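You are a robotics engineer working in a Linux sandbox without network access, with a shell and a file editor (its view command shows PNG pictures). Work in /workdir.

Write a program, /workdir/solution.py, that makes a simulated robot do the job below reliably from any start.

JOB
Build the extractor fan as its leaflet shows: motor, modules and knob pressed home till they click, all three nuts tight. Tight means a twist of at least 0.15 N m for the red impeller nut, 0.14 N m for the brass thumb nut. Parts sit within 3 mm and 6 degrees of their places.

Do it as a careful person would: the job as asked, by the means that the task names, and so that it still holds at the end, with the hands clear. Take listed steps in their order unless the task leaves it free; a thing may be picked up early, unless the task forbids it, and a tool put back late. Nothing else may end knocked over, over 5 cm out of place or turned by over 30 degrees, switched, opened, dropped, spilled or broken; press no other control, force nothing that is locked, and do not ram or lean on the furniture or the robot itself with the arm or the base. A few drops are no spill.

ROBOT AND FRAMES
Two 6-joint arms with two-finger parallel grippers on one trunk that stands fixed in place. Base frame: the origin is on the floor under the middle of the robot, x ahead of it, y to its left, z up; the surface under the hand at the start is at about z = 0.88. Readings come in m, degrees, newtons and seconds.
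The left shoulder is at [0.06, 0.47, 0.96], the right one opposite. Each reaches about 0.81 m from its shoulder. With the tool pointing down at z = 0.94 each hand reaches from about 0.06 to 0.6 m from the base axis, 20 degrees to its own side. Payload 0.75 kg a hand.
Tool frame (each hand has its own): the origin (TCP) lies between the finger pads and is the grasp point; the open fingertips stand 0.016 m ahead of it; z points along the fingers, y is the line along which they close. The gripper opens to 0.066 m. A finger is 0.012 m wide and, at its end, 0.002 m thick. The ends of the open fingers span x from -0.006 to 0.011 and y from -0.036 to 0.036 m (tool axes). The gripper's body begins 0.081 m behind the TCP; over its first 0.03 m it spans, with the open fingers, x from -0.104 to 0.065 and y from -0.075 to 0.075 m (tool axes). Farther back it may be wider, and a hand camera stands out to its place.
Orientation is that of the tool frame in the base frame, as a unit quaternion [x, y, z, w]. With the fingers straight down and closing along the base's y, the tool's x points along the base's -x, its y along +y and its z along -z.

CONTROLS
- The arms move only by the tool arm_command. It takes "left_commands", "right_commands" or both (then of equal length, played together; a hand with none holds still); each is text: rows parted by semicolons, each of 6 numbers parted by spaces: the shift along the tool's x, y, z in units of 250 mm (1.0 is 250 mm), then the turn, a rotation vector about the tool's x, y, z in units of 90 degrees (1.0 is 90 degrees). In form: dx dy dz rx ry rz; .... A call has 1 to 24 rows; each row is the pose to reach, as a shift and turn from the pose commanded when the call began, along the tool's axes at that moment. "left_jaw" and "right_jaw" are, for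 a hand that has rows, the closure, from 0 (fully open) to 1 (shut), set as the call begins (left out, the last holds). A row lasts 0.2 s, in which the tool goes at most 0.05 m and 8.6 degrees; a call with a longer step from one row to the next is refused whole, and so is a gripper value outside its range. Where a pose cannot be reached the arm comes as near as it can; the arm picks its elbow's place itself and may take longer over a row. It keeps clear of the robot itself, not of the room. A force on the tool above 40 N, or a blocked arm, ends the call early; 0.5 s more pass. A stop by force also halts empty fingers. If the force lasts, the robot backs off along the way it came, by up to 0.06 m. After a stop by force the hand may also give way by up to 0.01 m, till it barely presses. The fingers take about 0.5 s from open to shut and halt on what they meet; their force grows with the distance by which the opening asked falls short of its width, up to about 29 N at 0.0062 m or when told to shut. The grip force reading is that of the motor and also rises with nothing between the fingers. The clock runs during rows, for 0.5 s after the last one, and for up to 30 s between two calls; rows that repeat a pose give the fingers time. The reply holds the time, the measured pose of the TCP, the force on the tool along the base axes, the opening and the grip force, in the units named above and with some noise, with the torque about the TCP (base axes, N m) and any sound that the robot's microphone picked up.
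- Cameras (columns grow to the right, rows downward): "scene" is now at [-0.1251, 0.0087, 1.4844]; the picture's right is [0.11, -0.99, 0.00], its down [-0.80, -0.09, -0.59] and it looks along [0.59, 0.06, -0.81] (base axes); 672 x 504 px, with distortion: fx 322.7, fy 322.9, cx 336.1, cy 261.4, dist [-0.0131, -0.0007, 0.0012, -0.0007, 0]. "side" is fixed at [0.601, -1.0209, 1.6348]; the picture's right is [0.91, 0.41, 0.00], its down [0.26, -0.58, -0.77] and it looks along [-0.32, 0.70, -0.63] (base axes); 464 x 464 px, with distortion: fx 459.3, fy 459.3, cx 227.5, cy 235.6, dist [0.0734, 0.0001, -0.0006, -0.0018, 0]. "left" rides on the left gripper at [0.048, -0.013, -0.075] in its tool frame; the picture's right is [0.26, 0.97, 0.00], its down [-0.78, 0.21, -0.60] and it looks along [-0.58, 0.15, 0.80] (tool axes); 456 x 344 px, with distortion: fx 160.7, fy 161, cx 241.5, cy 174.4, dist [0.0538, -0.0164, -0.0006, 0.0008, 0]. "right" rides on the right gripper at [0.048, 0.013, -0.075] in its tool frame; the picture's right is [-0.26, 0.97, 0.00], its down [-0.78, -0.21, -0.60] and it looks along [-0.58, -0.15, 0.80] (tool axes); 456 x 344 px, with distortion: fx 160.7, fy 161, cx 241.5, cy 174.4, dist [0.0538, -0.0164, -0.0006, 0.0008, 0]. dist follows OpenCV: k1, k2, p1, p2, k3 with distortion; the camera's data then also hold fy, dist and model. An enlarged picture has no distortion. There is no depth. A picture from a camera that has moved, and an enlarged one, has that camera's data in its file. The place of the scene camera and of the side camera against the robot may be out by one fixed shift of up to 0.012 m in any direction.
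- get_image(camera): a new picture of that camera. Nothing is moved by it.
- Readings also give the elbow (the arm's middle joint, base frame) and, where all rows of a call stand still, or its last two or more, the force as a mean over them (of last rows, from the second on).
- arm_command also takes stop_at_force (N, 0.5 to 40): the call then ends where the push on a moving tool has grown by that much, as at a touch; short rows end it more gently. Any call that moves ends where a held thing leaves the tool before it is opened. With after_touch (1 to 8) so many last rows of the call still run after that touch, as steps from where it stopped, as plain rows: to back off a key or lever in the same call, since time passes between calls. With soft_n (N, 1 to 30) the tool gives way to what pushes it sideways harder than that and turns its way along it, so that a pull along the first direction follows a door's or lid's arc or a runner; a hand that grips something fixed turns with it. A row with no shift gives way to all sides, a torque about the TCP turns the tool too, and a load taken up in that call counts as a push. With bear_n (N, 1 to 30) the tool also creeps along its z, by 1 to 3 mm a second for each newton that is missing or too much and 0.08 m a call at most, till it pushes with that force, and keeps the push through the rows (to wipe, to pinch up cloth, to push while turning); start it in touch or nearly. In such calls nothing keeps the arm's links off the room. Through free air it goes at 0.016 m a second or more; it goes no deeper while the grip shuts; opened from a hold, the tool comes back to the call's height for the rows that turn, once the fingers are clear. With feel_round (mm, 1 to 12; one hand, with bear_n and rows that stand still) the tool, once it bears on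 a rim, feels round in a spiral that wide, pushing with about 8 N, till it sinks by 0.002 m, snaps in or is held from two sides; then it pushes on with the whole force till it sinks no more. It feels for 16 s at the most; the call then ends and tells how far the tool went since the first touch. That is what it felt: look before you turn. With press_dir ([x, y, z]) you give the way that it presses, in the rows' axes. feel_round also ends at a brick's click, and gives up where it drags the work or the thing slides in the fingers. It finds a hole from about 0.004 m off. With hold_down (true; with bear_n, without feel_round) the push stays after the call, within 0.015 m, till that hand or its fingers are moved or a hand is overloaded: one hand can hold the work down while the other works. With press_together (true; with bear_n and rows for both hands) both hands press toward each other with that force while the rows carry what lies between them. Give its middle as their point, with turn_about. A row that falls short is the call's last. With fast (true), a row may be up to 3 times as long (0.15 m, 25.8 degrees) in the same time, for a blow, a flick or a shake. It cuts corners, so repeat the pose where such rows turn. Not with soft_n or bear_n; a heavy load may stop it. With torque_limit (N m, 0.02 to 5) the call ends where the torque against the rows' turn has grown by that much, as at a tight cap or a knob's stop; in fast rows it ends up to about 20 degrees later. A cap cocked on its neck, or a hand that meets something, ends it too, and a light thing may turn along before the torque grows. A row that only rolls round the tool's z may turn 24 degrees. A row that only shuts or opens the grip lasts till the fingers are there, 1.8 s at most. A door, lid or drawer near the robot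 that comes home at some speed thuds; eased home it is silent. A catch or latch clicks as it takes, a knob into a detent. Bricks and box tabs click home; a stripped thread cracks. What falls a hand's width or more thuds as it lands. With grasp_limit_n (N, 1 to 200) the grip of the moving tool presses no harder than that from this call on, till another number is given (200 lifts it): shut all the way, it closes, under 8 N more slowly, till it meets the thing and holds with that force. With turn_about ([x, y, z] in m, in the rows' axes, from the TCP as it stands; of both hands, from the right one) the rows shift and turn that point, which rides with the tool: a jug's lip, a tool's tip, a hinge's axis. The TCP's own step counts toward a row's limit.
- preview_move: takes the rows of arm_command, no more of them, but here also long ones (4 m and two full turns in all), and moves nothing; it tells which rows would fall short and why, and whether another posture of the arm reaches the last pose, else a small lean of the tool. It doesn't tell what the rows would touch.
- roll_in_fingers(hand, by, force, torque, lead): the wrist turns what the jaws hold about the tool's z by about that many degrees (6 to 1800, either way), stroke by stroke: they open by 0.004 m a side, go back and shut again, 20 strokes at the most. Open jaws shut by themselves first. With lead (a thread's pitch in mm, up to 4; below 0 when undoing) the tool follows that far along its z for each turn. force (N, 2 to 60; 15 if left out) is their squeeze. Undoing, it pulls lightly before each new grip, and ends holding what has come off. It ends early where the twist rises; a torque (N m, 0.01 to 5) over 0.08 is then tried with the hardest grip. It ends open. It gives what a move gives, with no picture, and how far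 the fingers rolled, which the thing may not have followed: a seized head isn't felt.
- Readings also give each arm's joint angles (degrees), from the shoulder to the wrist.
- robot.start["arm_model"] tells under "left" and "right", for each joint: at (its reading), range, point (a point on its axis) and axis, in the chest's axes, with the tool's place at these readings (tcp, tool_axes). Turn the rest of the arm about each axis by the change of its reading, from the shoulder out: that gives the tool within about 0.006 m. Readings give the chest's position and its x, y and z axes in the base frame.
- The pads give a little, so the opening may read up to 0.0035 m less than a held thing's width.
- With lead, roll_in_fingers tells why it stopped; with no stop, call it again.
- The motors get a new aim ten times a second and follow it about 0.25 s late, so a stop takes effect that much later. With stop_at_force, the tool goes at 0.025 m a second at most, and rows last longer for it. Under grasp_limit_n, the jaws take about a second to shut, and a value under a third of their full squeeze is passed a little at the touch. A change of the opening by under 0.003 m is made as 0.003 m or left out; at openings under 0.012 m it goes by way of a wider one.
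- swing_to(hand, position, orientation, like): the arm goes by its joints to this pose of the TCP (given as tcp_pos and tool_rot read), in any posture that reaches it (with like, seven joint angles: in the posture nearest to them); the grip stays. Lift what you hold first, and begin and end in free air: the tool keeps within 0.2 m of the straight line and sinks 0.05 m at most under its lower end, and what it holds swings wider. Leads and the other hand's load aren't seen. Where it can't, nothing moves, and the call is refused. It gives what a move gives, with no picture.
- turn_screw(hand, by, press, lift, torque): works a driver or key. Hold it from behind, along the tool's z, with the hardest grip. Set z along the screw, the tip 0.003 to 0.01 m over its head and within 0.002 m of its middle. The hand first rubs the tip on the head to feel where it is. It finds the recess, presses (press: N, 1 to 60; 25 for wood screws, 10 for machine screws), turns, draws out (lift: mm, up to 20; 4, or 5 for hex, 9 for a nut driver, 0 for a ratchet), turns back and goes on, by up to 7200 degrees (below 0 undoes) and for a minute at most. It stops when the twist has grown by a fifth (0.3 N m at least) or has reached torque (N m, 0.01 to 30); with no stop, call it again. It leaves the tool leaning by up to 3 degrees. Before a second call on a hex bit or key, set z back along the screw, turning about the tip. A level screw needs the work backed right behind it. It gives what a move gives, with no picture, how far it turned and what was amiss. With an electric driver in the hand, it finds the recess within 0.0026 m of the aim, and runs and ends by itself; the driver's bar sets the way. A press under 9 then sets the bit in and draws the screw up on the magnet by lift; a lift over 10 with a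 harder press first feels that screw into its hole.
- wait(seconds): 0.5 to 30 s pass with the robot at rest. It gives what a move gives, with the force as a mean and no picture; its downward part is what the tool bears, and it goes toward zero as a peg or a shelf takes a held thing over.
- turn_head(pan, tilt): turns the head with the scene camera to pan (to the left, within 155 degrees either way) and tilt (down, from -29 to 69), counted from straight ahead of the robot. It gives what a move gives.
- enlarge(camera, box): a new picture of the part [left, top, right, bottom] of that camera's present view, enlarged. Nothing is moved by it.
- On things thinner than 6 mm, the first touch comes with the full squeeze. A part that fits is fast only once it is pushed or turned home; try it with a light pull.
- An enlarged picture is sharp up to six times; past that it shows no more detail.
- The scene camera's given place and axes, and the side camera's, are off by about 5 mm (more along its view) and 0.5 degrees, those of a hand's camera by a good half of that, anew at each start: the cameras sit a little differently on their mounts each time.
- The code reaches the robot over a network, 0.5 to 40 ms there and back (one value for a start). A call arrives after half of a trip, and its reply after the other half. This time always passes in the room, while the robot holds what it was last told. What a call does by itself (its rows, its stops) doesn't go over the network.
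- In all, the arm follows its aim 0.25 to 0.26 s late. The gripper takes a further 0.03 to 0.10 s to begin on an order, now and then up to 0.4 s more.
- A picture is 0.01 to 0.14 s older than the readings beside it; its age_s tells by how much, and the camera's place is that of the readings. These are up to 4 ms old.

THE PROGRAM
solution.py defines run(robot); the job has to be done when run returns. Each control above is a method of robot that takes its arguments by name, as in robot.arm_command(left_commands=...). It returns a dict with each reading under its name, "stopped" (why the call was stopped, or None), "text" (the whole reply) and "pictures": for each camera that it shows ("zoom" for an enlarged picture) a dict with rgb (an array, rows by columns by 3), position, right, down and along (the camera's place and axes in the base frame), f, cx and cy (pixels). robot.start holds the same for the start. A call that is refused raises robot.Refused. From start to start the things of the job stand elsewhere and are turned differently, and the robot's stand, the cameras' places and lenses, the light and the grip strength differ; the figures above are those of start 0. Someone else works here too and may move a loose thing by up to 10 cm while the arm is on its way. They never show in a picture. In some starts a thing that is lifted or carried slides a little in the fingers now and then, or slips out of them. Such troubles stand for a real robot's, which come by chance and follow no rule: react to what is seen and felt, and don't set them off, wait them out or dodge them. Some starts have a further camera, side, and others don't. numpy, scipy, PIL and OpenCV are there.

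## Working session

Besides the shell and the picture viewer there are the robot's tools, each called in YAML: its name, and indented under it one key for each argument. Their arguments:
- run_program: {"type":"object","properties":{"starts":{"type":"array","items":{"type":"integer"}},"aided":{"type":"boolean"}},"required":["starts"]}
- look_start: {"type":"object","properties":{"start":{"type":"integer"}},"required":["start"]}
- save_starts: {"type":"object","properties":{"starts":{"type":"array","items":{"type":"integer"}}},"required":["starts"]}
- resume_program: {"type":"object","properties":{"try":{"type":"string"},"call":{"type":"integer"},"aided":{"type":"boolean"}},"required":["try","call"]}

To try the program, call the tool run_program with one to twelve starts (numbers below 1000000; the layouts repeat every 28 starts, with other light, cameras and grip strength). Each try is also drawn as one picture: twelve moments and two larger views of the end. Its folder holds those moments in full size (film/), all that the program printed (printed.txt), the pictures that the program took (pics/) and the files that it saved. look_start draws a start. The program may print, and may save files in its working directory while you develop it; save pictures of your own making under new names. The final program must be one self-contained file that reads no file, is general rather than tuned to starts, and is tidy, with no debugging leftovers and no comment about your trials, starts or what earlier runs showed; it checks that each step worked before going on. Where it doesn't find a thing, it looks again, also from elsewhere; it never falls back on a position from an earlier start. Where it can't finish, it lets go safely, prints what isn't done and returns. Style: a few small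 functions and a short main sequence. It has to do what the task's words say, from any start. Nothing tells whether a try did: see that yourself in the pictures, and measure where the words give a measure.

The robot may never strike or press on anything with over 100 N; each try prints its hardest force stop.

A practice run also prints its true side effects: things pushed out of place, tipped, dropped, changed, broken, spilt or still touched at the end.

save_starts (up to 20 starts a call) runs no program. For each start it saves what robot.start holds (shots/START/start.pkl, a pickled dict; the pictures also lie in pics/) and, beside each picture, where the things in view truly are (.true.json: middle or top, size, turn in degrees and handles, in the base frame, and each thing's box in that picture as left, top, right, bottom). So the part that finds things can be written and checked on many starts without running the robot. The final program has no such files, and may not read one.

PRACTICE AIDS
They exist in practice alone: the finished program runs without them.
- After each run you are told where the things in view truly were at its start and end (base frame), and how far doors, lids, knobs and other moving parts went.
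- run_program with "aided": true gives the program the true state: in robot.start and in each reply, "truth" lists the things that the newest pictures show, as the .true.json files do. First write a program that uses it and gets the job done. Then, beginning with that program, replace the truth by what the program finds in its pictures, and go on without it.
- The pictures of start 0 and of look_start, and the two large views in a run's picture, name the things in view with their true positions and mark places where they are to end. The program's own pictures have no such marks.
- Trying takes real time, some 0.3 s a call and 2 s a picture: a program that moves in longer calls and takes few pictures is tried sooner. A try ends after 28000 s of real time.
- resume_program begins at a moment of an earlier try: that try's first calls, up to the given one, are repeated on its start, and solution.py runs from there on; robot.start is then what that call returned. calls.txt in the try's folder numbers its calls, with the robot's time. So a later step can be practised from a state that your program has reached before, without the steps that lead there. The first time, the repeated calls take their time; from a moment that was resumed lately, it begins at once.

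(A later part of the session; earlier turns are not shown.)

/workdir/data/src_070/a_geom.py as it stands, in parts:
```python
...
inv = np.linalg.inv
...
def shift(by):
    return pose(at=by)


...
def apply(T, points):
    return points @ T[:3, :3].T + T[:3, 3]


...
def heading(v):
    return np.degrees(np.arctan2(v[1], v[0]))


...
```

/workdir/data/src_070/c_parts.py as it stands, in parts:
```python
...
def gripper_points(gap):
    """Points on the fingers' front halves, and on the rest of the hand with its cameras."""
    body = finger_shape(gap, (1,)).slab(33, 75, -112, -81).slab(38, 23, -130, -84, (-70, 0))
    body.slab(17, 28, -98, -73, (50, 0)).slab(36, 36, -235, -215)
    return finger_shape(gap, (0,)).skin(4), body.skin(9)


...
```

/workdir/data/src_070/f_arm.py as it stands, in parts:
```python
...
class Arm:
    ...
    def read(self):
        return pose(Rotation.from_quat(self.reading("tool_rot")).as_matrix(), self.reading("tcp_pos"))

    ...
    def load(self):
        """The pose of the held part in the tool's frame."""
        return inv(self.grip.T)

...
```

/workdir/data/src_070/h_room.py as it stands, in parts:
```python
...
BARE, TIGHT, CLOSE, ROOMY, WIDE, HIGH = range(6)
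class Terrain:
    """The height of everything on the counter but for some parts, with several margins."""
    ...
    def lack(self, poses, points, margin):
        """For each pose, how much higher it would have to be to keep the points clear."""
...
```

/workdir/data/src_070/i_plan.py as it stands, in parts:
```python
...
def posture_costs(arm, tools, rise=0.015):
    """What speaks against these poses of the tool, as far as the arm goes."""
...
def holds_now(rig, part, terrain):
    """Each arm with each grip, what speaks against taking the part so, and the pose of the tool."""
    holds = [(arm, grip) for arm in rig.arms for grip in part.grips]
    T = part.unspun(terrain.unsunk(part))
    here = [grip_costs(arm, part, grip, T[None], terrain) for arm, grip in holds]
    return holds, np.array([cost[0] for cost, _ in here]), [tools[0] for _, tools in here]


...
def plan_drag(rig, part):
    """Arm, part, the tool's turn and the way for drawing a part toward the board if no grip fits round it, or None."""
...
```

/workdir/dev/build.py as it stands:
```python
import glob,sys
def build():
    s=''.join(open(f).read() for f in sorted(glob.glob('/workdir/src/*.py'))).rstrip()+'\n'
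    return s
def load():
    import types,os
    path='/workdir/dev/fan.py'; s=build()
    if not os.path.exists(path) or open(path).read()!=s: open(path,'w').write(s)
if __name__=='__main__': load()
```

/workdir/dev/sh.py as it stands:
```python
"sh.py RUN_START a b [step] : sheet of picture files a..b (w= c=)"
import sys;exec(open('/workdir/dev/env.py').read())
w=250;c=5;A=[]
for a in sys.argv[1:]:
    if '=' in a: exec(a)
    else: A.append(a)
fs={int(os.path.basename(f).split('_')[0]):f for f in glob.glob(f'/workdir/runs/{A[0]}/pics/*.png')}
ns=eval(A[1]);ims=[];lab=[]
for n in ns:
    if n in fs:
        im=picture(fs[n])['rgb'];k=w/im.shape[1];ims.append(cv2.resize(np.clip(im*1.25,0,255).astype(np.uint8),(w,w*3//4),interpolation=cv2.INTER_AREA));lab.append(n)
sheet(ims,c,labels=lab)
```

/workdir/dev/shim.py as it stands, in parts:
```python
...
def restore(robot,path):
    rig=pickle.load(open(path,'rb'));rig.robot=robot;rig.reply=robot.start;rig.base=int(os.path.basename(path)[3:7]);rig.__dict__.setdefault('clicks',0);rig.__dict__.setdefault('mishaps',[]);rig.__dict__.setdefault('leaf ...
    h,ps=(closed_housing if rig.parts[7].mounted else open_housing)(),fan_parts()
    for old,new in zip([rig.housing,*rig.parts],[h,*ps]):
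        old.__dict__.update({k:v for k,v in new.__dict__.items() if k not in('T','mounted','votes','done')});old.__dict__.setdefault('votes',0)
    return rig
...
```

```bash
cd /workdir; cat dev/env.py dev/shim.py dev/simplan.py | cut -c1-200; ls runs/071_start305/pics | tail -5
```

```text
import sys; sys.path.insert(0,'/workdir/dev')
import build; build.load()
from fan import *
import fan
from rec import *; from vis import *
import time
np.set_printoptions(suppress=True,precision=2,linewidth=160)
"""Development helpers: truth -> poses, logging, checkpoints."""
from fan import *
import fan, pickle, glob, os, sys, time
from rec import Rec
NAMES={'grey duct ring':'duct ring','fan motor':'motor','black impeller':'impeller','red impeller nut':'red nut','green humidity module':'humidity module','yellow capacitor':'capacitor','blue timer mo
_log=None
def log(*a):
    global _log
    if _log is None: _log=open('log.txt','a')
    print(*a,file=_log,flush=True)
def from_truth(rig,tr=None):
    tr=tr or rig.robot.start['truth']
    free=[rig.housing,*rig.parts]
    for t in tr:
        if t['name']=='fan parts board': rig.board=shift([*t['centre'][:2],BOARD])
        p=next((p for p in free if p.name==NAMES.get(t['name'])),None)
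        if p:
            free.remove(p);R=rot(Z*t['yaw'])@rot(X*t['tilt']*(t['tilt']>60));p.T=pose(R,t['centre']-R@p.middle)
    rig.housing.T[2,3]=BOARD
def save(rig,tag=''):
    r=rig.robot;rig.robot=None
    pickle.dump(rig,open(f'ck_{r.n+getattr(rig,"base",0):04d}{tag}.pkl','wb'));rig.robot=r
def restore(robot,path):
    rig=pickle.load(open(path,'rb'));rig.robot=robot;rig.reply=robot.start;rig.base=int(os.path.basename(path)[3:7]);rig.__dict__.setdefault('clicks',0);rig.__dict__.setdefault('mishaps',[]);rig.__dic
    h,ps=(closed_housing if rig.parts[7].mounted else open_housing)(),fan_parts()
    for old,new in zip([rig.housing,*rig.parts],[h,*ps]):
        old.__dict__.update({k:v for k,v in new.__dict__.items() if k not in('T','mounted','votes','done')});old.__dict__.setdefault('votes',0)
    return rig
def mm(v): return np.round(np.asarray(v)*1e3,1)
def off(A,B):
    "B relative to A: mm, deg"
    D=inv(A)@B;return '%s mm %s deg'%(mm(D[:3,3]),rotvec(D).round(1))
_vinit=View.__init__
def _init(s,picture,*a,**k): _vinit(s,picture,*a,**k);s.src=picture
def _get(s): return {k:v for k,v in s.__dict__.items() if k not in('rgb','dx','dy','_fields')}
def _set(s,d): _vinit(s,d['src']);s.__dict__.update(d)
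View.__init__,View.__getstate__,View.__setstate__=_init,_get,_set
class Replay:
    class Refused(Exception): pass
    def __init__(s,run):
        import rec
        s.d,s.log=rec.load(run);s.n=0;s.pics={n:f for n,f,*_ in rec.shots(run)}
        s.start=dict(s.log[0][3]);s.start['pictures']={c:rec.picture(f'{s.d}/pics/000_{c}.png') for c in s.start['pictures']} if os.path.exists(s.d+'/pics/000_scene.png') else {}
    def __getattr__(s,name):
        import rec
        def call(**kw):
            s.n+=1;n,nm,k,r,t=s.log[s.n];assert nm==name,(s.n,nm,name)
            r=dict(r)
            if r.get('pictures'): r['pictures']={c:rec.picture(s.pics[n]) for c in r['pictures']}
            return r
        return call
FITS=[]
def keep_fits(store=None):
    "records every register() call"
    plain=fan.register
    def register(views,shape,T,spread,pivot=None,others=(),**k):
        args=pickle.dumps((views,shape,T,spread,pivot,list(others),k));F=plain(views,shape,T,spread,pivot,others,**k)
        FITS.append((args,F.T,F.score))
        if store: pickle.dump((args,F.T,F.score),open(store%len(FITS),'wb'))
        return F
    fan.register=register
def trace(pictures=False):
    "logs the main steps"
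    class Last: fit=None;colour=0;merits=[]
    def keep(name,put):
        f=getattr(fan,name)
        def g(*a,**k):
            r=f(*a,**k);put(r);return r
        setattr(fan,name,g)
    keep('register',lambda r:setattr(Last,'fit',r));keep('colour_match',lambda r:setattr(Last,'colour',r));keep('merit',Last.merits.append)
    keep('look_from_above',lambda r:Last.merits.clear())
    tw=[];rl=fan.roll
    def roll(arm,deg,*a,**k):
        r=rl(arm,deg,*a,**k)
        tw.append(arm.reading('moment')[2]) if deg==8 else tw.clear()
        return r
    fan.roll=roll
    def wrap_(name,after):
        f=getattr(fan,name)
        def g(*a,**k):
            rig=getattr(a[0],'rig',a[0]);pre='%s'
            try: r=f(*a,**k)
            except Trouble as e:
                if not getattr(e,'logged',0): log('#%d %.0f'%(num(rig),rig.reply['clock']),'TROUBLE',name,e,'%.2f'%Last.fit.score if Last.fit else '')
                e.logged=1;raise
            t=after(r,*a,**k)
            if t is not None: log('#%d %.0f'%(num(rig),rig.reply['clock']),name,t)
            return r
        setattr(fan,name,g);globals()[name]=g
    wrap_('look_at',lambda r,arm,part:'%s %s %.2f c%.2f n=%d at %s up %s'%(arm.side[0],part.name,Last.fit.score,Last.colour,Last.fit.count,mm(part.centre),part.T[:3,2].round(2)))
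    def lih(r,arm):
        N=inv(arm.grip.nominal);return '%.2f n=%d gap %.1f %s'%(Last.fit.score,Last.fit.count,arm.gap*1e3,off(N,arm.held.aligned(arm.load,N)))
    wrap_('look_in_hand',lih)
    at=Grip.at
    def at2(s,T):
        g=at(s,T);g.nominal=getattr(s,'nominal',s.T);return g
    Grip.at=at2
    wrap_('height_above',lambda r,arm,tool:'%s'%mm((arm.T@arm.load-tool@arm.load)[:3,3]))
    wrap_('dip_in',lambda r,arm,tool,k:'%s'%mm((r-tool)[:2,3]))
    wrap_('plan',lambda r,rig,part,*a:r and '%s: %s lean %d h %.0f q %s stop %s'%(part.name,r[0].side,r[1].lean,r[1].point[2]*1e3,r[0].chain.joints(r[2]).round(),r[3] is not None and mm(r[3][:3,3])))
    wrap_('plan_slide',lambda r,rig,part:r and '%s: %s lean %d %s'%(part.name,r[0].side,r[1].lean,off(rig.housing.T,r[2])))
    wrap_('plan_aside',lambda r,rig,part:r and '%s: %s'%(part.name,r[1].name))
    wrap_('plan_move',lambda r,rig,part,*a:r and '%s: %s lean %d to %s up %s'%(part.name,r[0].side,r[2].lean,mm(r[4][:3,3]),r[4][:3,2].round(1)))
    wrap_('slide',lambda r,arm,grip,goal:off(goal,arm.rig.housing.T))
    wrap_('take_hold',lambda r,arm,part,*a:'gap %.1f'%(arm.gap*1e3))
    wrap_('place_seen',lambda r,arm:'%.2f %s'%(Last.fit.score,off(r,arm.held.aligned(arm.T@arm.load,r))))
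    wrap_('enter',lambda r,arm,*a:'')
    wrap_('insert',lambda r,arm:'clicks %d'%arm.rig.clicks)
    wrap_('press',lambda r,arm,f,*a:'%d %s at %s F %s clicks %d'%(f,a,mm(arm.T[:3,3]),arm.reading('wrist_force').round(),arm.rig.clicks))
    wrap_('regrip',lambda r,arm,nut:'x %.1f '%((inv(arm.T)@nut.T)[0,3]*1e3)+'h %.1f sc %.2f gap %.1f clicks %d %s'%(r*1e3,Last.fit.score,arm.gap*1e3,arm.rig.clicks,truth_of(arm.rig,nut.name+',housing'
    wrap_('look_at_nut',lambda r,arm,nut:'q5 %.0f at %s tx %s h %.1f %.2f'%(arm.q[5],mm(nut.T[:2,3]),arm.T[:2,0].round(2),r*1e3,Last.fit.score))
    wrap_('tighten',lambda r,arm,nut:'%s %s'%(r,np.array(tw)))
    def pt(rig,part):
        if part.T is None: return part.name+' none'
        ts=[t for t in rig.truth if NAMES.get(t['name'])==part.name];t=min(ts,key=lambda t:norm(t['centre']-part.centre)) if ts else None
        return '%s %s up %s v%.1f'%(part.name,mm(part.centre).astype(int),part.T[:3,2].round(2),part.votes)+(' err %s t%d'%(mm(part.centre-t['centre']).round().astype(int),t['tilt']) if t else '')
    wrap_('locate',lambda r,rig,look,views,part:'%s %s'%(r,pt(rig,part)))
    wrap_('recognise',lambda r,rig,view,part,p:log('   rec %s %.2f'%(part.name,r[0])))
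    wrap_('inspect',lambda r,rig,part:'%s m%d %s'%(pt(rig,part),part.mounted,np.round([Last.merits[0],max(Last.merits[1:],default=0)],2)))
    wrap_('has_moved',lambda r,rig,part:part.name if r else None)
    wrap_('look_from_above',lambda r,rig,t,p,*a:'%s at %s q %s'%(r.side,mm(p.mean(0)).astype(int),r.q.round()))
    wrap_('let_go',lambda r,arm:None)
    def ck(r,rig,*a): save(rig);return 'DONE '+(a[0].name if a else '')+' real %.0f cpu %.0f'%(time.time()-rig.robot._t0,time.process_time())
    wrap_('get_ready',ck);wrap_('build_on',ck)
    for n in 'reseat mount survey set_down travel look_at_housing screw start_thread press_on_top'.split(): wrap_(n,lambda r,*a,**k:None)
    old=Rig.sight_housing
    def sh(s,views,arm=None,**k):
        H=s.housing.T;T=old(s,views,arm,**k)
        log('   housing',arm and arm.side,T is not None and '%.2f n=%d %s'%(Last.fit.score,Last.fit.count,off(H,T)));return T
    Rig.sight_housing=sh
    st=Arm.settle
    def settle(s,T,*a,**k):
        n=s.rig.robot.n;m=mm((s.T-T)[:3,3]);r=st(s,T,*a,**k);log('   settle',mm((s.T-T)[:3,3]),'in',s.rig.robot.n-n);return r
    Arm.settle=settle
    call=Rig.call
    def rc(s,name,**k):
        r=call(s,name,**k);s.truth=r.get('truth') or getattr(s,'truth',[]);t=[l[:110] for l in r['text'].splitlines() if l.startswith(('heard','stopped')) or 'out of reach' in l]
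        if t: log('#%d'%num(s),'  >',t)
        return r
    Rig.call=rc
def num(rig): return rig.robot.n+getattr(rig,'base',0)
def orient(rig,part):
    "lying or tilted parts: pose from a scene zoom near the true place"
    c=part.centre;v=rig.view(c+np.array([[1,1,1],[-1,-1,-1],[1,-1,0],[-1,1,0]])*part.radius*1.3)
    hyp=[rot(Z*a)@rot(X*t) for a in range(0,360,20) for t in((90,) if part.lying else(0,35))]
    F=max((register([v],part.shape,pose(R,c-R@part.middle),leeway(8,np.array([4,4,1.5])),others=rig.others(part),keep=1) for R in hyp),key=lambda f:f.score)
    part.T=F.T;check_ends(v,part,rig.others(part));log('orient',part.name,'%.2f'%F.score,part.T[:3,2].round(2),'votes %.2f'%part.votes)
def begin(robot):
    robot=Rec(robot);rig=Rig(robot);from_truth(rig);trace()
    for a in rig.arms: park(a)
    tr=robot.get_image(camera='scene')['truth']
    tr=tr+[t for t in robot.start['truth'] if 'centre' in t and not any(norm(np.subtract(t['centre'],u['centre']))<.004 for u in tr if 'centre' in u)]
    from_truth(rig,tr)
    rig.doubt_housing(2,10);rig.sight_housing([rig.view(rig.housing.corners)])
    for a in rig.arms: calibrate(a);park(a)
    for t in tr:
        for p in rig.parts:
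            if p.T is not None and t['name'] in NAMES and norm(p.centre-t['centre'])<1e-3 and t['tilt']>15:
                p.lying=t['tilt']>60;orient(rig,p)
    save(rig);return rig
def note(rig,tag=''):
    r=rig.reply;log('  >',tag,'#%d'%(rig.robot.n+getattr(rig,'base',0)),[l for l in r['text'].splitlines() if not l.startswith(('left_','right_','chest','head','clock','left joints','right joints','st
def truth_of(rig,name):
    r=rig.reply;return ' '.join('%s%s y%d t%d'%(n[:5],mm(t['centre']).astype(int),t['yaw'],t['tilt']) for n in name.split(',') for t in r.get('truth',[]) if NAMES.get(t['name'])==n)
def run_views(run,ck):
    "{call: placed View} for the hand pictures of a run, with the calibration of a checkpoint"
    import rec
    rig=pickle.load(open(glob.glob(f'/workdir/runs/{ck}')[0],'rb'));out={}
    for n,f,last,r,kw in rec.shots(glob.glob(f'/workdir/runs/{run}*')[0]):
        if kw['camera'] in('left','right'):
            def make(f=f,last=last,kw=kw):
                arm=rig.arms[kw['camera']=='right'];v=View(rec.picture(f),screens=[(finger_shape(last[arm.side+'_finger_gap']),np.eye(4))])
                v.q=arm.chain.joints(v.given@inv(arm.given_mount));return arm.placed(v)
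            out[n]=make
    return rig,out

def whole(robot,ck=None,tries=4):
    "the whole job with logs; from a checkpoint if one is given"
    fan.persist.__kwdefaults__["tries"]=tries
    robot=Rec(robot);trace();fan.print=lambda *a:(log('PRINT',*a),0 if 'again' in str(a[0]) else print(*a))
    if ck:
        rig=restore(robot,glob.glob('/workdir/runs/'+ck)[0]);fan.Rig=lambda r:(setattr(fan,'Rig',Rig),rig)[1];fan.get_ready=lambda rig:None
        b=fan.build_on;fan.build_on=lambda rig,part:part.done or b(rig,part)
    try: fan.run(robot)
    except Exception:
        import traceback;log(traceback.format_exc());print('CRASH',traceback.format_exc()[-150:])
"offline plan of the whole job: mosaic starts (28..41) or checkpoints data/cks/readyNN.pkl"
import sys;exec(open('/workdir/dev/mosaic.py').read())
import shim
MISSING={20:{'red nut':(0.737,-0.195,0.88)}}
def load_rig(s):
    if not os.path.exists(f'/workdir/data/cks/ready{s}.pkl'): return ref_rig(s)
    os.system(f'cp /workdir/data/cks/ready{s}.pkl /tmp/ck_0000_{s}.pkl')
    class R: start=None
    reply=pickle.load(open(f'/tmp/ck_0000_{s}.pkl','rb')).reply;rig=shim.restore(R,f'/tmp/ck_0000_{s}.pkl');rig.reply=reply
    if s<21:
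        pic=pickle.load(open('/workdir/data/boards.pkl','rb'))[s][0];rig.view=lambda:View(pic,rig.lenses['scene'].camera);fan.find_board(rig);del rig.view
    for p in rig.parts:
        if p.name in MISSING.get(s,{}): p.T=shift(MISSING[s][p.name])
    if s==25: p=rig.parts[-1];p.T=shift([0.228,-0.497,0.89]-p.centre)@p.T
    return rig
out=[]
def slide(arm,grip,goal):
    rig=arm.rig;out.append('[%s %s %d]'%(arm.side[0],mm((goal-rig.housing.T)[:2,3]).astype(int),rotvec(goal@inv(rig.housing.T))[2].round()));rig.move_housing(goal)
def pick(arm,part,grip,tool):
    c=room_costs(Terrain(arm.rig,part),tool[None],grip)[0];e=arm.chain.joints(tool)[2]
    out.append(('{%s}'%part.name[:4] if part is not p else '')+'%s%d%s%s'%(arm.side[0],grip.lean,'!' if c>4 else '','e%d'%e if e<45 else ''));arm.part=part
def set_down(arm,T): arm.part.T=T
def drag(arm,part,turn,way): out.append('<drag %s e%d lean %d>'%(arm.side[0],arm.chain.joints(tip_on(part.behind(way),turn))[2],angle(turn[:,2],-Z))+'h%d'%heading(turn[:,2]));part.T=shift(way)@part.T
fan.drag=drag
fan.slide,fan.pick,fan.set_down,fan.survey,fan.inspect=slide,pick,set_down,lambda *a:0,lambda *a:0
if __name__=='__main__':
  for s in map(int,sys.argv[1:]):
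    rig=load_rig(s);out.clear();t0=time.time();p=None;fan.secure(rig)
    for p in rig.parts:
        if p.T is None: out.append('| '+p.name[:4]+'?');continue
        out.append('| '+p.name[:4]+('_' if p.T[2,2]<.5 else '')+':')
        for k in range(2):
            try:
                fan.make_way(rig,p);arm=fan.fetch(rig,p);out.append('%.2f'%norm(((rig.housing.T@p.home)[:3,3]-arm.chain.shoulder)[:2]));break
            except Trouble as e:
                holds,first,_=holds_now(rig,p,Terrain(rig,p));out.append('FAIL first %.1f last %.1f'%(first.min(),home_costs(rig,p,holds,rig.housing.T[None]).min()))
        p.mounted=p.done=True;p.T=rig.housing.T@p.home
        if p.name=='cover': rig.close_housing()
    print(s,'%.0fs'%(time.time()-t0),' '.join(' '.join(out).split()),flush=True)
924_zoom.png
925_zoom.json
925_zoom.png
927_zoom.json
927_zoom.png
```

```bash
cd /workdir; cat src/j_find.py
```

```text
# ---------------------------------------------------------------- finding the parts

def grid(xs, ys, z=0):
    return np.stack(np.broadcast_arrays(xs[:, None], ys, z), -1)


FOUND, SURE = 0.35, 0.41
STEP = 3 * MM
SOCKETS = Shape().box(17.5, 12.5, FLOOR, 11, GREEN_SOCKET, wall=3).box(17.5, 12.5, FLOOR, 11, BLUE_SOCKET, wall=3)
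SPOTS = grid(np.arange(-0.15, 0.3, STEP), np.arange(-0.44, 0.5, STEP))


def wooden(tones, share):
    """Which tones are the board's, given that it is the warmest thing among them and takes up at least that share."""
    warmth = tones @ [1, -1, 0]
    return abs(warmth - np.quantile(warmth, 1 - share / 2)) < 0.1


def board_tint(rig, views):
    """The board's colour as a camera's views show it."""
    points = apply(rig.board, grid(np.linspace(-0.1, 0.1, 30), np.linspace(-0.36, 0.36, 90), MM).reshape(-1, 3))
    tones = np.vstack([view.tones(points)[view.shows(points, rig.others())] for view in views])
    return np.median(tones[wooden(tones, 0.4)], 0)


def find_board(rig):
    """Finds the board as a warm-coloured oblong, and then by its edges."""
    view, cell, guesses = rig.view(), 4 * MM, []
    for yaw in range(-12, 13):
        points = grid(np.arange(0.1, 0.72, cell), np.arange(-0.75, 0.65, cell), BOARD) @ rot(Z * yaw).T
        wood = wooden(view.tones(points), 0.1).astype(float)
        inner, whole, outer = (cv2.boxFilter(wood, -1, (191 + k, 57 + k), normalize=False) for k in (-6, 0, 6))
        contrast = (2 * whole - inner - outer) / (6 * (191 + 57))
        k = np.unravel_index(contrast.argmax(), contrast.shape)
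        guesses.append((contrast[k], pose(rot(Z * yaw), points[k] + 3 * MM * X)))
    contrast, T = max(guesses, key=lambda guess: guess[0])
    fit = register([view], BOARD_SHAPE, T, leeway(0.4 * Z, np.array([1.5, 2.5, 0])))
    if contrast < 0.25 or fit.score < 0.3:
        rig.call("turn_head", pan=0, tilt=48)
        rig.lenses["scene"] = View(rig.picture("scene", None))
        raise Trouble("the board is not to be seen")
    rig.board = fit.T
    rig.lenses["scene"].tint = board_tint(rig, [view])
    find_leaflet(rig, view)


def find_leaflet(rig, view):
    """Finds where the white leaflet begins, which leans back at the board's right end."""
    ys = np.arange(-0.385, -0.52, -2 * MM)
    edges = np.linspace([-0.093, 0, 0], [0.027, 0, 0.208], 40) + ys[:, None, None] * Y
    brightness = view.tones(apply(rig.board, edges))[..., 2]
    rise = np.clip(brightness[3:] - brightness[:-3], 0, 0.5).mean(1)
    rig.leaflet = rig.board @ shift(Y * ys[np.argmax(rise > 0.8 * rise.max()) + 1])


def coloured(rig, view, part, points):
    """From 0 to 1, how well each point shows the part's colour, unless a known thing of that colour accounts for it."""
    like = view.likeness(points, part.colour)
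    if part.name == "brass nut":
        like = np.maximum(like, 0.6 * (view.tones(points)[..., 2] > np.log(250)))
    alike = [(other.shape, other.T) for other in (rig.housing, *rig.parts)
             if other is not part and other.T is not None and norm(np.subtract(other.colour[0], part.colour[0])[:2]) < 0.2]
    if part is not rig.housing and not rig.cover.mounted:
        alike.append((SOCKETS, rig.housing.T))
    likely = like > 0.1
    if likely.any() and part is not rig.housing:
        like[likely] *= view.shows(view.ground(view.project(points[likely]), COUNTER), alike, 1.5 * MM)
    return like


def patches(rig, views, part):
    """Points where the views show a patch of the part's colour and size, the best ones first."""
    points = apply(rig.board, SPOTS + min(part.skin[:, 2].mean(), 0.03) * Z)
    share = np.max([coloured(rig, view, part, points) for view in views], 0)
    share *= np.where((abs(SPOTS[..., :2]) < [0.115, 0.385]).all(2), 1, 0.5)
    width = part.skin.std(0).mean() * 0.85 / STEP
    patch = ndimage.gaussian_filter(share, width, mode="nearest") - ndimage.gaussian_filter(share, 2 * width, mode="nearest")
    peaks = (patch == ndimage.maximum_filter(patch, int(5 * width))) & (patch > 0.015)
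    return points[peaks][np.argsort(-patch[peaks])]


def hiding(rig, part, T):
    """What may hide a part at T. The housing takes along what is mounted on it."""
    riding = rig.mounted if part is rig.housing else []
    return rig.others(part, *riding) + [(each.shape, T @ each.home) for each in riding]


def surroundings(part, centre, room):
    return centre + (part.radius + room) * np.vstack([np.eye(3), -np.eye(3)])


def colour_match(rig, view, part, T, others):
    """How much of the part's surface in that pose shows its colour."""
    points = apply(T, part.skin[::len(part.skin) // 400 + 1])
    points = points[view.shows(points + unit(view.eye - points) * 1.5 * MM, [(part.shape, T)])]
    seen = view.shows(points, others)
    if not seen.any():
        return 0
    at_home = part is not rig.housing and part.sits_in(rig.housing, T)
    like = view.likeness(points, part.colour) if at_home else coloured(rig, view, part, points)
    return like[seen].sum() / ((seen.sum() + len(seen)) / 2)


def edge_match(view, part, T, others):
    """How well the picture's edges follow the part's outline, in all of its directions."""
    points, along = view.outline(part.shape, T)
    clear = view.shows(apply(T, points), others, MM)
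    if clear.sum() < 10:
        return 0
    uv, normals = view.trace(points[clear], along[clear], T)
    gap, weight = view.nearest_edges(uv, normals, 2)
    cell = 1.5 * MM * view.scale(T[:3, 3])
    _, which, crowd = np.unique(np.round(uv / cell), axis=0, return_inverse=True, return_counts=True)
    ways = np.array([toward(a)[:2] for a in range(0, 180, 30)])
    shares = (normals @ ways.T) ** 8 / crowd[which.ravel(), None]
    hits = (weight * np.exp(-(gap / 1.6) ** 2)) @ shares / (shares.sum(0) + 0.02 * shares.sum())
    return np.exp(np.log(hits + 0.01).mean())


def merit(rig, view, part, T):
    """How well the view bears out that the part is at T."""
    others = hiding(rig, part, T)
    return edge_match(view, part, T, others) * colour_match(rig, view, part, T, others) ** 0.2


def grounded(terrain, view, part, T):
    """The pose, moved along the camera's line of sight till it rests on what is there."""
    ray = apply(T, part.middle) - view.eye
    poses = np.tile(T, (125, 1, 1))
    poses[:, :3, 3] += np.outer(np.arange(95, -30, -1) * MM + BOARD - apply(T, part.shape.corners)[:, 2].min(), ray / ray[2])
    lack = terrain.lack(poses, part.coarse, BARE)
    return poses[max(np.flatnonzero((lack < 0.5 * MM) & (np.maximum.accumulate(lack) < part.radius)), default=95)]


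def seated(rig, view, part, point):
    """If the point is near the part's place in the housing, the poses there that fit the view."""
    home = None if part is rig.housing else rig.housing.T @ part.home
    if home is None or norm(np.cross(unit(point - view.eye), apply(home, part.middle) - point)) > 0.025:
        return []
    spread = leeway(np.array([1, 1, 6]), np.array([3, 3, 0.7]))
    return [register([view], part.shape, home @ pose(rot(Z * spin)), spread, others=rig.others(part), keep=1).T
            for spin in (range(0, 51, 10) if part.name == "impeller" else [0])]


def standing(rig, view, part, point, stances):
    """The poses near a point that fit the view, for the likeliest of some stances."""
    terrain, guesses, found = Terrain(rig, part, *(each for each in rig.parts if part is rig.housing or not each.mounted)), [], []
    wide = leeway(0, np.array([1, 1, 0]) * min(0.3 * part.radius / MM, 25))
    for turn in stances:
        T = grounded(terrain, view, part, pose(turn, point - turn @ part.skin.mean(0)))
        search = Search(view, part.shape, T, wide, point, hiding(rig, part, T))
        if len(search.uv) > 10:
            z, step = search.shifts(1)
            T = nudged(T, point, wide @ (z[0] @ search.basis))
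            guesses.append((search.scores(z, 0.6 * step + 0.4)[0] + coloured(rig, view, part, apply(T, part.coarse)).mean(), T))
    for _, T in sorted(guesses, key=lambda guess: -guess[0])[:8]:
        tilt = 0 if part is rig.housing else 3 if part.radius > 0.05 and T[2, 2] > 0.99 else 8
        spread = leeway(np.array([tilt, tilt, 6]), np.array([2, 2, 0]) + 0.04 * part.radius / MM)
        for share in (1, 0.4):
            T = grounded(terrain, view, part, T)
            T = register([view], part.shape, T, spread * share, others=hiding(rig, part, T), keep=1).T
        found.append(T)
    return found


def recognise(rig, view, part, point):
    """The pose near a point that explains the view best, however the part stands or lies, after its merit."""
    found = [(0, None), *((merit(rig, view, part, T), T) for T in seated(rig, view, part, point))]
    for stances in part.stances():
        found += [(merit(rig, view, part, T), T) for T in standing(rig, view, part, point, stances)]
        best = max(found, key=lambda each: each[0])
        if best[0] > SURE or part is rig.housing:
            break
    return best


def mark_vote(view, part, T, others):
    """Positive if the view shows the part's marks where they would be in that pose, negative if it shows none."""
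    vote = 0
    for spot, surround, normal in part.marks:
        points = apply(T, np.vstack([spot, surround]))
        facing = unit(view.eye - points.mean(0)) @ T[:3, :3] @ normal
        if facing > 0.3 and view.shows(points, others).mean() > 0.85:
            colours = np.log(sample(view.rgb, view.project(points)) + 10)
            lighter = colours[:len(spot)] - np.median(colours[len(spot):], 0)
            contrast = np.percentile(norm(np.minimum(lighter, 0) if normal[2] < 0 else lighter, axis=1), 75)
            vote += facing * np.clip(np.log(contrast / 0.3 + 1e-3), -1, 1)
    return vote


def check_ends(view, part, others):
    """Weighs which end of the part is its top; tells whether that changed."""
    part.votes += mark_vote(view, part, part.T, others) - mark_vote(view, part, part.T @ part.flip, others)
    flipped = part.votes < 0
    if flipped:
        part.T, part.votes = part.T @ part.flip, -part.votes
    return flipped


def locate(rig, look, views, part):
    """Looks closer at the likeliest patches in some views till one is the part. Tells whether one was."""
    best = (0, None, None)
    for point in patches(rig, views, part)[:6]:
        if best[0] < SURE:
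            view = look(surroundings(part, point, 12 * MM))
            best = max(best, (*recognise(rig, view, part, point), view), key=lambda each: each[0])
    if best[0] > FOUND and part is rig.housing:
        rig.move_housing(pose(rot(Z * heading(best[1][:3, 0])), best[2].ground(best[2].project(best[1][:3, 3]), BOARD)[0]))
    elif best[0] > FOUND:
        part.T, part.votes = best[1], 0
        check_ends(best[2], part, rig.others(part))
    return best[0] > FOUND


def overview(rig):
    """Enlarged views of the head's camera that cover the board and what is round it."""
    return [rig.view(apply(rig.board, strip.reshape(-1, 3))) for strip in np.array_split(SPOTS[::21], 3, axis=1)]


def find_housing(rig):
    if rig.housing.T is not None:
        rig.doubt_housing(2, 3)
        if rig.sight_housing([rig.view(rig.housing.corners)]) is not None:
            return
    if locate(rig, rig.view, overview(rig), rig.housing):
        rig.doubt_housing(2, 20)
        if rig.sight_housing([rig.view(rig.housing.corners)]) is not None:
            return
    raise Trouble("the housing is not to be seen")


def has_moved(rig, part):
    """Whether the head's camera shows that a part is no longer where it was."""
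    others = rig.others(part)
    if rig.lenses["scene"].shows(apply(part.T, part.coarse), others).mean() < 0.6:
        return False
    view = rig.view(surroundings(part, part.centre, 12 * MM))
    return merit(rig, view, part, register([view], part.shape, part.T, leeway(2, 2), others=others).T) < FOUND - 0.03


def survey(rig):
    """Checks with the head's camera where the housing and the loose parts are."""
    park(rig)
    find_housing(rig)
    lost = [part for part in rig.parts if not part.mounted and (part.T is None or has_moved(rig, part))]
    for part in lost:
        part.T = None
    views = overview(rig) if lost else []
    for part in sorted(lost, key=lambda part: -part.radius):
        locate(rig, rig.view, views, part)


def look_from_above(rig, terrain, points, distances, facing=0 * Z):
    """Takes a hand to where its camera sees most of some points, if it can from along that axis. Gives its arm."""
    best, target = (-np.inf, None, None), points.mean(0)
    for arm in rig.arms:
        poses = vantages(arm, target, distances)
        poses = poses[Terrain(rig).admits(shift(-0.02 * Z) @ poses, WIDEST, WIDE)]
        eyes = (poses @ arm.mount)[:, :3, 3]
        worth = (terrain.in_sight(points, eyes).mean(1) + np.minimum(abs(unit(eyes - target) @ facing), 0.55)
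                 - norm(eyes - target, axis=1) - abs(arm.chain.joints(poses) - arm.q).max(1) / 400
                 - norm(target - arm.chain.shoulder) - repeats(poses, rig.mishaps, 0.05))
        if worth.max(initial=-np.inf) > best[0]:
            best = worth.max(), arm, poses[worth.argmax()]
    if best[1] is None:
        raise Trouble("no hand can look there")
    park(rig, best[1])
    travel(*best[1:], gap=WIDEST)
    return best[1]


def seek(rig, parts):
    """Looks for parts with the hands' cameras, first where the head's camera can't see."""
    terrain = Terrain(rig)
    points = apply(rig.board, SPOTS[7:-38:6, 10:-30:6] + 12 * MM * Z).reshape(-1, 3)
    points = points[terrain.in_sight(points, 9 * Z[None])[0]]
    doubt = np.where(terrain.in_sight(points, rig.lenses["scene"].eye[None])[0], 0.15, 1)
    near = norm(points[:, None] - points, axis=2) < 0.07
    for _ in range(8):
        if all(part.T is not None for part in parts):
            return
        chosen = near[(near @ doubt).argmax()]
        with suppress(Trouble):
            arm = look_from_above(rig, terrain, points[chosen & (doubt > 0.9 * doubt[chosen].mean())], (0.13, 0.18))
            view = arm.view()
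            for part in parts:
                if part.T is None:
                    locate(rig, arm.view, [view], part)
            close_by = norm(points - view.eye, axis=1) < 0.3
            doubt[terrain.in_sight(points, view.eye[None])[0] & view.shows(points) & close_by] *= 0.1
        doubt[chosen] *= 0.3


def inspect(rig, part):
    """Makes sure from above how a part lies, and whether it sits in its place."""
    distances = np.array([0.07, 0.1, 0.14]) + part.radius
    facing = part.T[:3, :3] @ part.marks[0][2] if part.marks else 0 * Z
    points = apply(part.T, part.coarse[::len(part.coarse) // 60 + 1])
    arm = look_from_above(rig, Terrain(rig, part), points, distances, facing)
    if norm((rig.housing.T @ part.home - part.T)[:2, 3]) < 0.02 and part is not rig.cover:
        rig.doubt_housing(2, 4)
        rig.sight_housing([arm.view(rig.housing.corners)], arm)
    view = arm.view(surroundings(part, part.centre, 15 * MM))
    T = register([view], part.shape, part.T, leeway(4, np.array([3, 3, 0.7])), others=rig.others(part)).T
    worth = merit(rig, view, part, T)
    afresh = recognise(rig, view, part, points.mean(0))
    if afresh[0] > worth + 0.02:
        (worth, T), part.votes = afresh, 0
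    if worth < FOUND - 0.03:
        part.T, part.mounted = None, False
        rig.mishaps.append(arm.T)
        raise Trouble(f"the {part.name} is not to be seen")
    part.T = T
    check_ends(view, part, rig.others(part))
    part.mounted = part.fixing != "click" and part.sits_in(rig.housing, T)


def track_down(rig, part):
    """Inspects a part, after seeking it if it is lost. One that is nowhere else may be in its place."""
    seek(rig, [part])
    if part.T is None:
        part.T = rig.housing.T @ part.home
    inspect(rig, part)
```

```bash
cd /workdir; cat > dev/t_gap.py <<'E'
exec(open('/workdir/dev/env.py').read())
import shim
class R: start=None
p='/workdir/runs/071_start305/ck_0757.pkl'
reply=pickle.load(open(p,'rb')).reply;rig=shim.restore(R,p);rig.reply=reply
nut=[p for p in rig.parts if not p.done][0];print(nut.name)
nut.T=shift([0.596,-0.292,0.880])
print('board',rig.board[:3,3],heading(rig.board[:3,0]),'rel',apply(inv(rig.board),nut.centre)*1e3)
terrain=Terrain(rig,nut)
holds,first,tools=holds_now(rig,nut,terrain);print(first.min())
arm=rig.arms[1]
for g in nut.grips:
    T=nut.T@nut.spins@g.T
    pc=posture_costs(arm,T);ok=np.isfinite(pc)
    if ok.any():
        tips,body=gripper_points(round(g.ajar,3))
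        l1=terrain.lack(T[ok],tips,TIGHT);l2=terrain.lack(T[ok],body,TIGHT)
        k=np.maximum(l1,l2).argmin()
        print(g.lean,round(g.width*1e3),ok.sum(),'%.1f %.1f'%(l1[k]*1e3,l2[k]*1e3),'hz %.0f'%heading(T[ok][k][:3,2]),'hy %.0f'%heading(T[ok][k][:3,1]),'pc %.1f'%pc[ok][k])
print(plan_drag(rig,nut))
E
python dev/t_gap.py; python dev/sh.py 071_start305 "[924,925,927]" 2>&1 | tail -2; ls runs/071_start305/film | head -20
```

```text
brass nut
board [ 0.33 -0.08  0.89] 0.11606163202794467 rel [ 262.71 -209.71   -2.25]
inf
0 22 22 -2.9 19.8 hz 0 hy -0 pc 5.1
-54 22 10 48.6 42.5 hz -30 hy 60 pc 2.4
-46 22 11 44.2 36.3 hz -60 hy 30 pc 2.8
-40 22 12 40.4 31.8 hz -60 hy 30 pc 2.5
-34 22 12 35.4 27.7 hz -60 hy 30 pc 2.4
-24 22 12 27.4 21.5 hz -60 hy 30 pc 2.4
-12 22 13 1.4 8.0 hz -75 hy 15 pc 6.4
12 22 12 11.0 20.0 hz -75 hy -165 pc 6.7
24 22 11 34.9 24.5 hz -60 hy -150 pc 2.3
34 22 11 40.4 31.9 hz -60 hy -150 pc 2.4
40 22 11 45.7 36.7 hz -60 hy -150 pc 2.5
46 22 11 49.1 48.0 hz -60 hy -150 pc 2.8
54 22 10 53.7 48.6 hz -45 hy -135 pc 2.5
(<fan.Arm object at 0x7f94db47afd0>, <fan.Part object at 0x7f94da964f50>, array([[-0.58,  0.14,  0.8 ],
       [ 0.08,  0.99, -0.11],
       [-0.81, -0.  , -0.59]]), array([-0.05, -0.  , -0.  ]))
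00_0s.png
01_33s.png
02_74s.png
03_117s.png
04_169s.png
05_235s.png
06_387s.png
07_540s.png
08_683s.png
09_799s.png
10_995s.png
11_1151s.png
```

View /workdir/runs/071_start305/film.png

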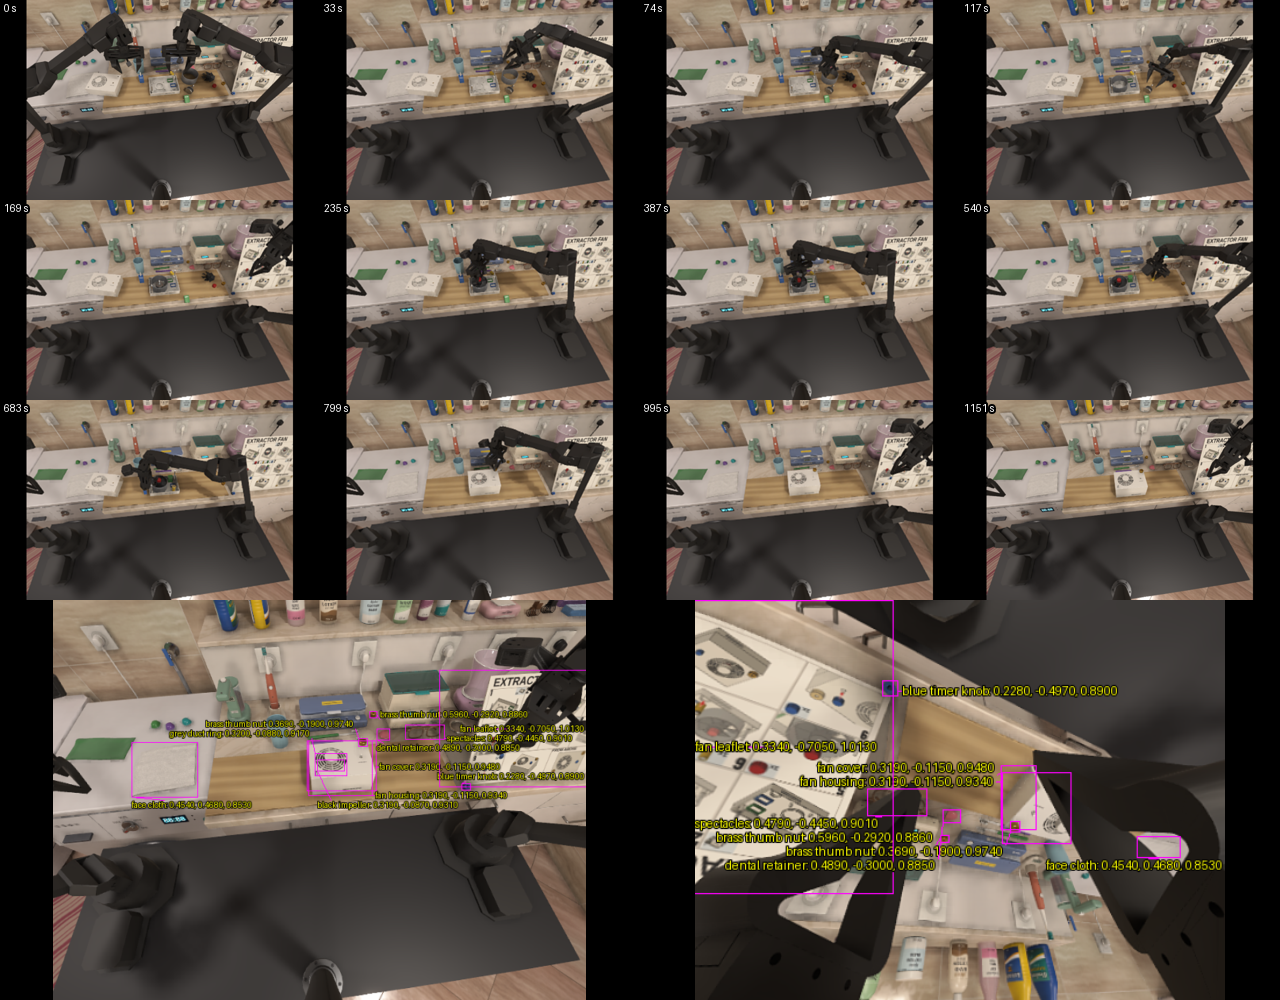

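```bash
cd /workdir; grep -n -B3 -A3 "stopped" runs/071_start306/log.txt | cut -c1-230 | head -120; cat runs/070_start306/printed.txt | cut -c1-200| head -30
```

```text
91-   housing right 0.66 n=459 [0.4 0.2 0.4] mm [-0.  0. -0.] deg
92-#146 153 place_seen 0.66 [-0.8 -1.  11.2] mm [-0.4  0.3 -0. ] deg
93-   settle [-0.   0.3 -2.4] in 5
94:#154   > ['stopped in row 3 (right hand): the force on the tool passed its limit at 40 N (the readings are from after the']
95-#155 164 press 1 ((11, 16, 20),) at [431.5 -14.2 921.5] F [-4. -6. 27.] clicks 0
96-#156 164 look_in_hand 0.64 n=437 gap 43.1 [-1.5  0.   1.1] mm [ 0.1  0.6 -0. ] deg
97-   housing right 0.70 n=386 [ 0.3 -0.6  0.6] mm [-0.  -0.1 -0.1] deg
98-#157 164 place_seen 0.70 [-0.2  0.4  3.8] mm [-0.   0.2  0. ] deg
99-#157 164 height_above [-0.2  0.4  3.8]
100-#157 164 enter 
101:#163   > ['stopped in row 4 (right hand): the force on the tool passed its limit at 40 N (the readings are from after the']
102-#163 174 press 1 () at [430.1 -15.3 920.6] F [13. 14.  8.] clicks 0
103-   housing right 0.72 n=657 [-1.2 -0.6  0.1] mm [-0.1  0.   0.1] deg
104-   settle [-0.9  0.9 -0.5] in 5
--
225-   housing right 0.70 n=459 [ 0.1 -0.3  0. ] mm [ 0. -0. -0.] deg
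226-#411 507 look_at_nut q5 -149 at [ 463.2 -130.4] tx [0.99 0.17] h 0.6 0.67
227-#413 510 regrip x 0.4 h 0.6 sc 0.67 gap 22.9 clicks 1 red n[ 461 -139  954] y93 t0 housi[ 487 -129  934] y19 t0
228:#416   > ['stopped in row 9 (right hand): the torque grew by the amount asked; the commanded pose is now the measured one']
229-   housing right 0.68 n=595 [0.2 0.8 0.3] mm [-0.  -0.   1.3] deg
230-#424 528 look_at_nut q5 31 at [ 463.8 -129.9] tx [-0.99 -0.16] h -0.2 0.70
231-   housing right 0.71 n=448 [-0.2  0.1  0. ] mm [ 0.  -0.   0.1] deg
--
397-   settle [-0.3 -0.2 -0.6] in 1
398-#672 904 take_hold gap 20.8
399-#675 906 look_in_hand 0.71 n=92 gap 20.8 [ 0.1 -0.1  1. ] mm [ 0.2  0.1 -0. ] deg
400:#676   > ['stopped in row 3 (left hand): the force on the tool passed its limit at 40 N (the readings are from after the ']
401:#676 908 TROUBLE travel the left arm was stopped on its way 0.71
402:PRINT the left arm was stopped on its way; trying again
403-#678 909 look_in_hand 0.68 n=92 gap 20.8 [ 0.2 -0.   1.1] mm [ 0.3 -0.2  0. ] deg
404-#684 916 look_at l brass nut 0.67 c0.62 n=144 at [ 372.1 -131.2  896.8] up [-0.01  0.01  1.  ]
405-   housing None 0.55 n=1295 [-0.3 -0.7 -0.5] mm [ 0.   0.  -0.1] deg
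--
414-   settle [-0.5 -0.5 -0.9] in 1
415-#701 946 take_hold gap 20.8
416-#704 949 look_in_hand 0.71 n=91 gap 20.8 [ 0.1 -0.1  1. ] mm [0.2 0.3 0. ] deg
417:#705   > ['stopped in row 3 (left hand): the force on the tool passed its limit at 40 N (the readings are from after the ']
418:#705 950 TROUBLE travel the left arm was stopped on its way 0.71
419:PRINT the left arm was stopped on its way; trying again
420-#707 951 look_in_hand 0.67 n=91 gap 20.8 [ 0.1 -0.   1.1] mm [0.3 0.2 0. ] deg
421-#713 958 look_at l brass nut 0.67 c0.63 n=145 at [ 373.3 -132.   896.8] up [-0.    0.01  1.  ]
422-   housing None 0.55 n=1295 [-0.1  0.1 -0.5] mm [0. 0. 0.] deg
--
428-#726 983 look_at l brass nut 0.67 c0.62 n=144 at [ 373.3 -132.2  897.1] up [0.   0.01 1.  ]
429-   settle [-0.7 -1.8 -2.7] in 1
430-#728 985 look_at l brass nut 0.72 c0.64 n=142 at [ 373.6 -132.4  896.8] up [-0.    0.01  1.  ]
431:#731   > ['stopped in row 2 (left hand): the force on the tool passed its limit at 40 N (the readings are from after the ']
432-   settle [-0.9 -0.5  0.3] in 5
433-#734 993 take_hold gap 20.8
434-#737 995 look_in_hand 0.74 n=92 gap 20.8 [-0.  -0.1 -0. ] mm [0.1 0.  0. ] deg
435:#738   > ['stopped in row 3 (left hand): the force on the tool passed its limit at 40 N (the readings are from after the ']
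436:#738 996 TROUBLE travel the left arm was stopped on its way 0.74
437:PRINT the left arm was stopped on its way; trying again
438:#739   > ['stopped in row 4 (left hand): the force on the tool passed its limit at 40 N (the readings are from after the ']
439:#739 998 TROUBLE travel the left arm was stopped on its way 0.74
440:#740   > ['stopped in row 3 (left hand): the force on the tool passed its limit at 40 N (the readings are from after the ']
441:#740 999 TROUBLE travel the left arm was stopped on its way 0.74
442-#743 1010 look_in_hand 0.79 n=92 gap 20.8 [ 0.  -0.1  0.2] mm [ 0.3 -0.   0. ] deg
443-#749 1016 look_at l brass nut 0.73 c0.46 n=145 at [389.  159.3 897.2] up [0.   0.01 1.  ]
444-   housing None 0.55 n=1295 [-0.1  0.2 -0.4] mm [0. 0. 0.] deg
--
501-   housing left 0.69 n=115 [0.5 0.7 0.1] mm [ 0. -0.  0.] deg
502-#880 1200 look_at_nut q5 -150 at [419.  116.6] tx [ 0.27 -0.96] h 1.4 0.62
503-#885 1206 regrip x -0.3 h 1.4 sc 0.62 gap 20.1 clicks 4 brass[422 109 975] y61 t0 brass[ 380 -346  895] y-85 t0 housi[453  24 934] y77 t0
504:#888   > ['stopped in row 14 (left hand): the torque grew by the amount asked; the commanded pose is now the measured one']
505-   housing left 0.62 n=704 [-0.5 -0.9 -0.1] mm [-0.   0.  -0.3] deg
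506-#896 1224 look_at_nut q5 30 at [419.6 116.6] tx [-0.26  0.97] h 1.3 0.75
507-   housing left 0.66 n=120 [0.7 0.7 0. ] mm [ 0.  -0.   0.2] deg
--
579-   housing right 0.70 n=593 [ 0.3 -0.3 -0. ] mm [ 0.1 -0.  -0.7] deg
580-#1064 1456 look_at_nut q5 -150 at [ 438.9 -148.7] tx [0.98 0.18] h 1.5 0.69
581-#1066 1459 regrip x -0.0 h 1.5 sc 0.69 gap 20.8 clicks 4 brass[497  12 974] y76 t0 brass[ 437 -158  975] y-107 t0 housi[467 -73 934] y37 t0
582:#1069   > ['stopped in row 10 (right hand): the torque grew by the amount asked; the commanded pose is now the measured on']
583-   housing right 0.72 n=440 [0.4 0.4 0.1] mm [-0.  -0.1  0.6] deg
584-#1075 1474 look_at_nut q5 30 at [ 439.  -148.4] tx [-0.99 -0.17] h 0.2 0.70
585-   housing right 0.70 n=620 [-0.1  0.5 -0.1] mm [ 0.2 -0.  -0.4] deg
the left arm was stopped on its way; trying again
there is no way to bring the brass nut home; trying again
there is no way to bring the brass nut home; trying again
there is no way to bring the brass nut home; trying again
there is no way to bring the brass nut home; trying again
the left arm was stopped on its way; trying again
there is no way to bring the brass nut home; trying again
the left arm was stopped on its way; trying again
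The fan is built.
```

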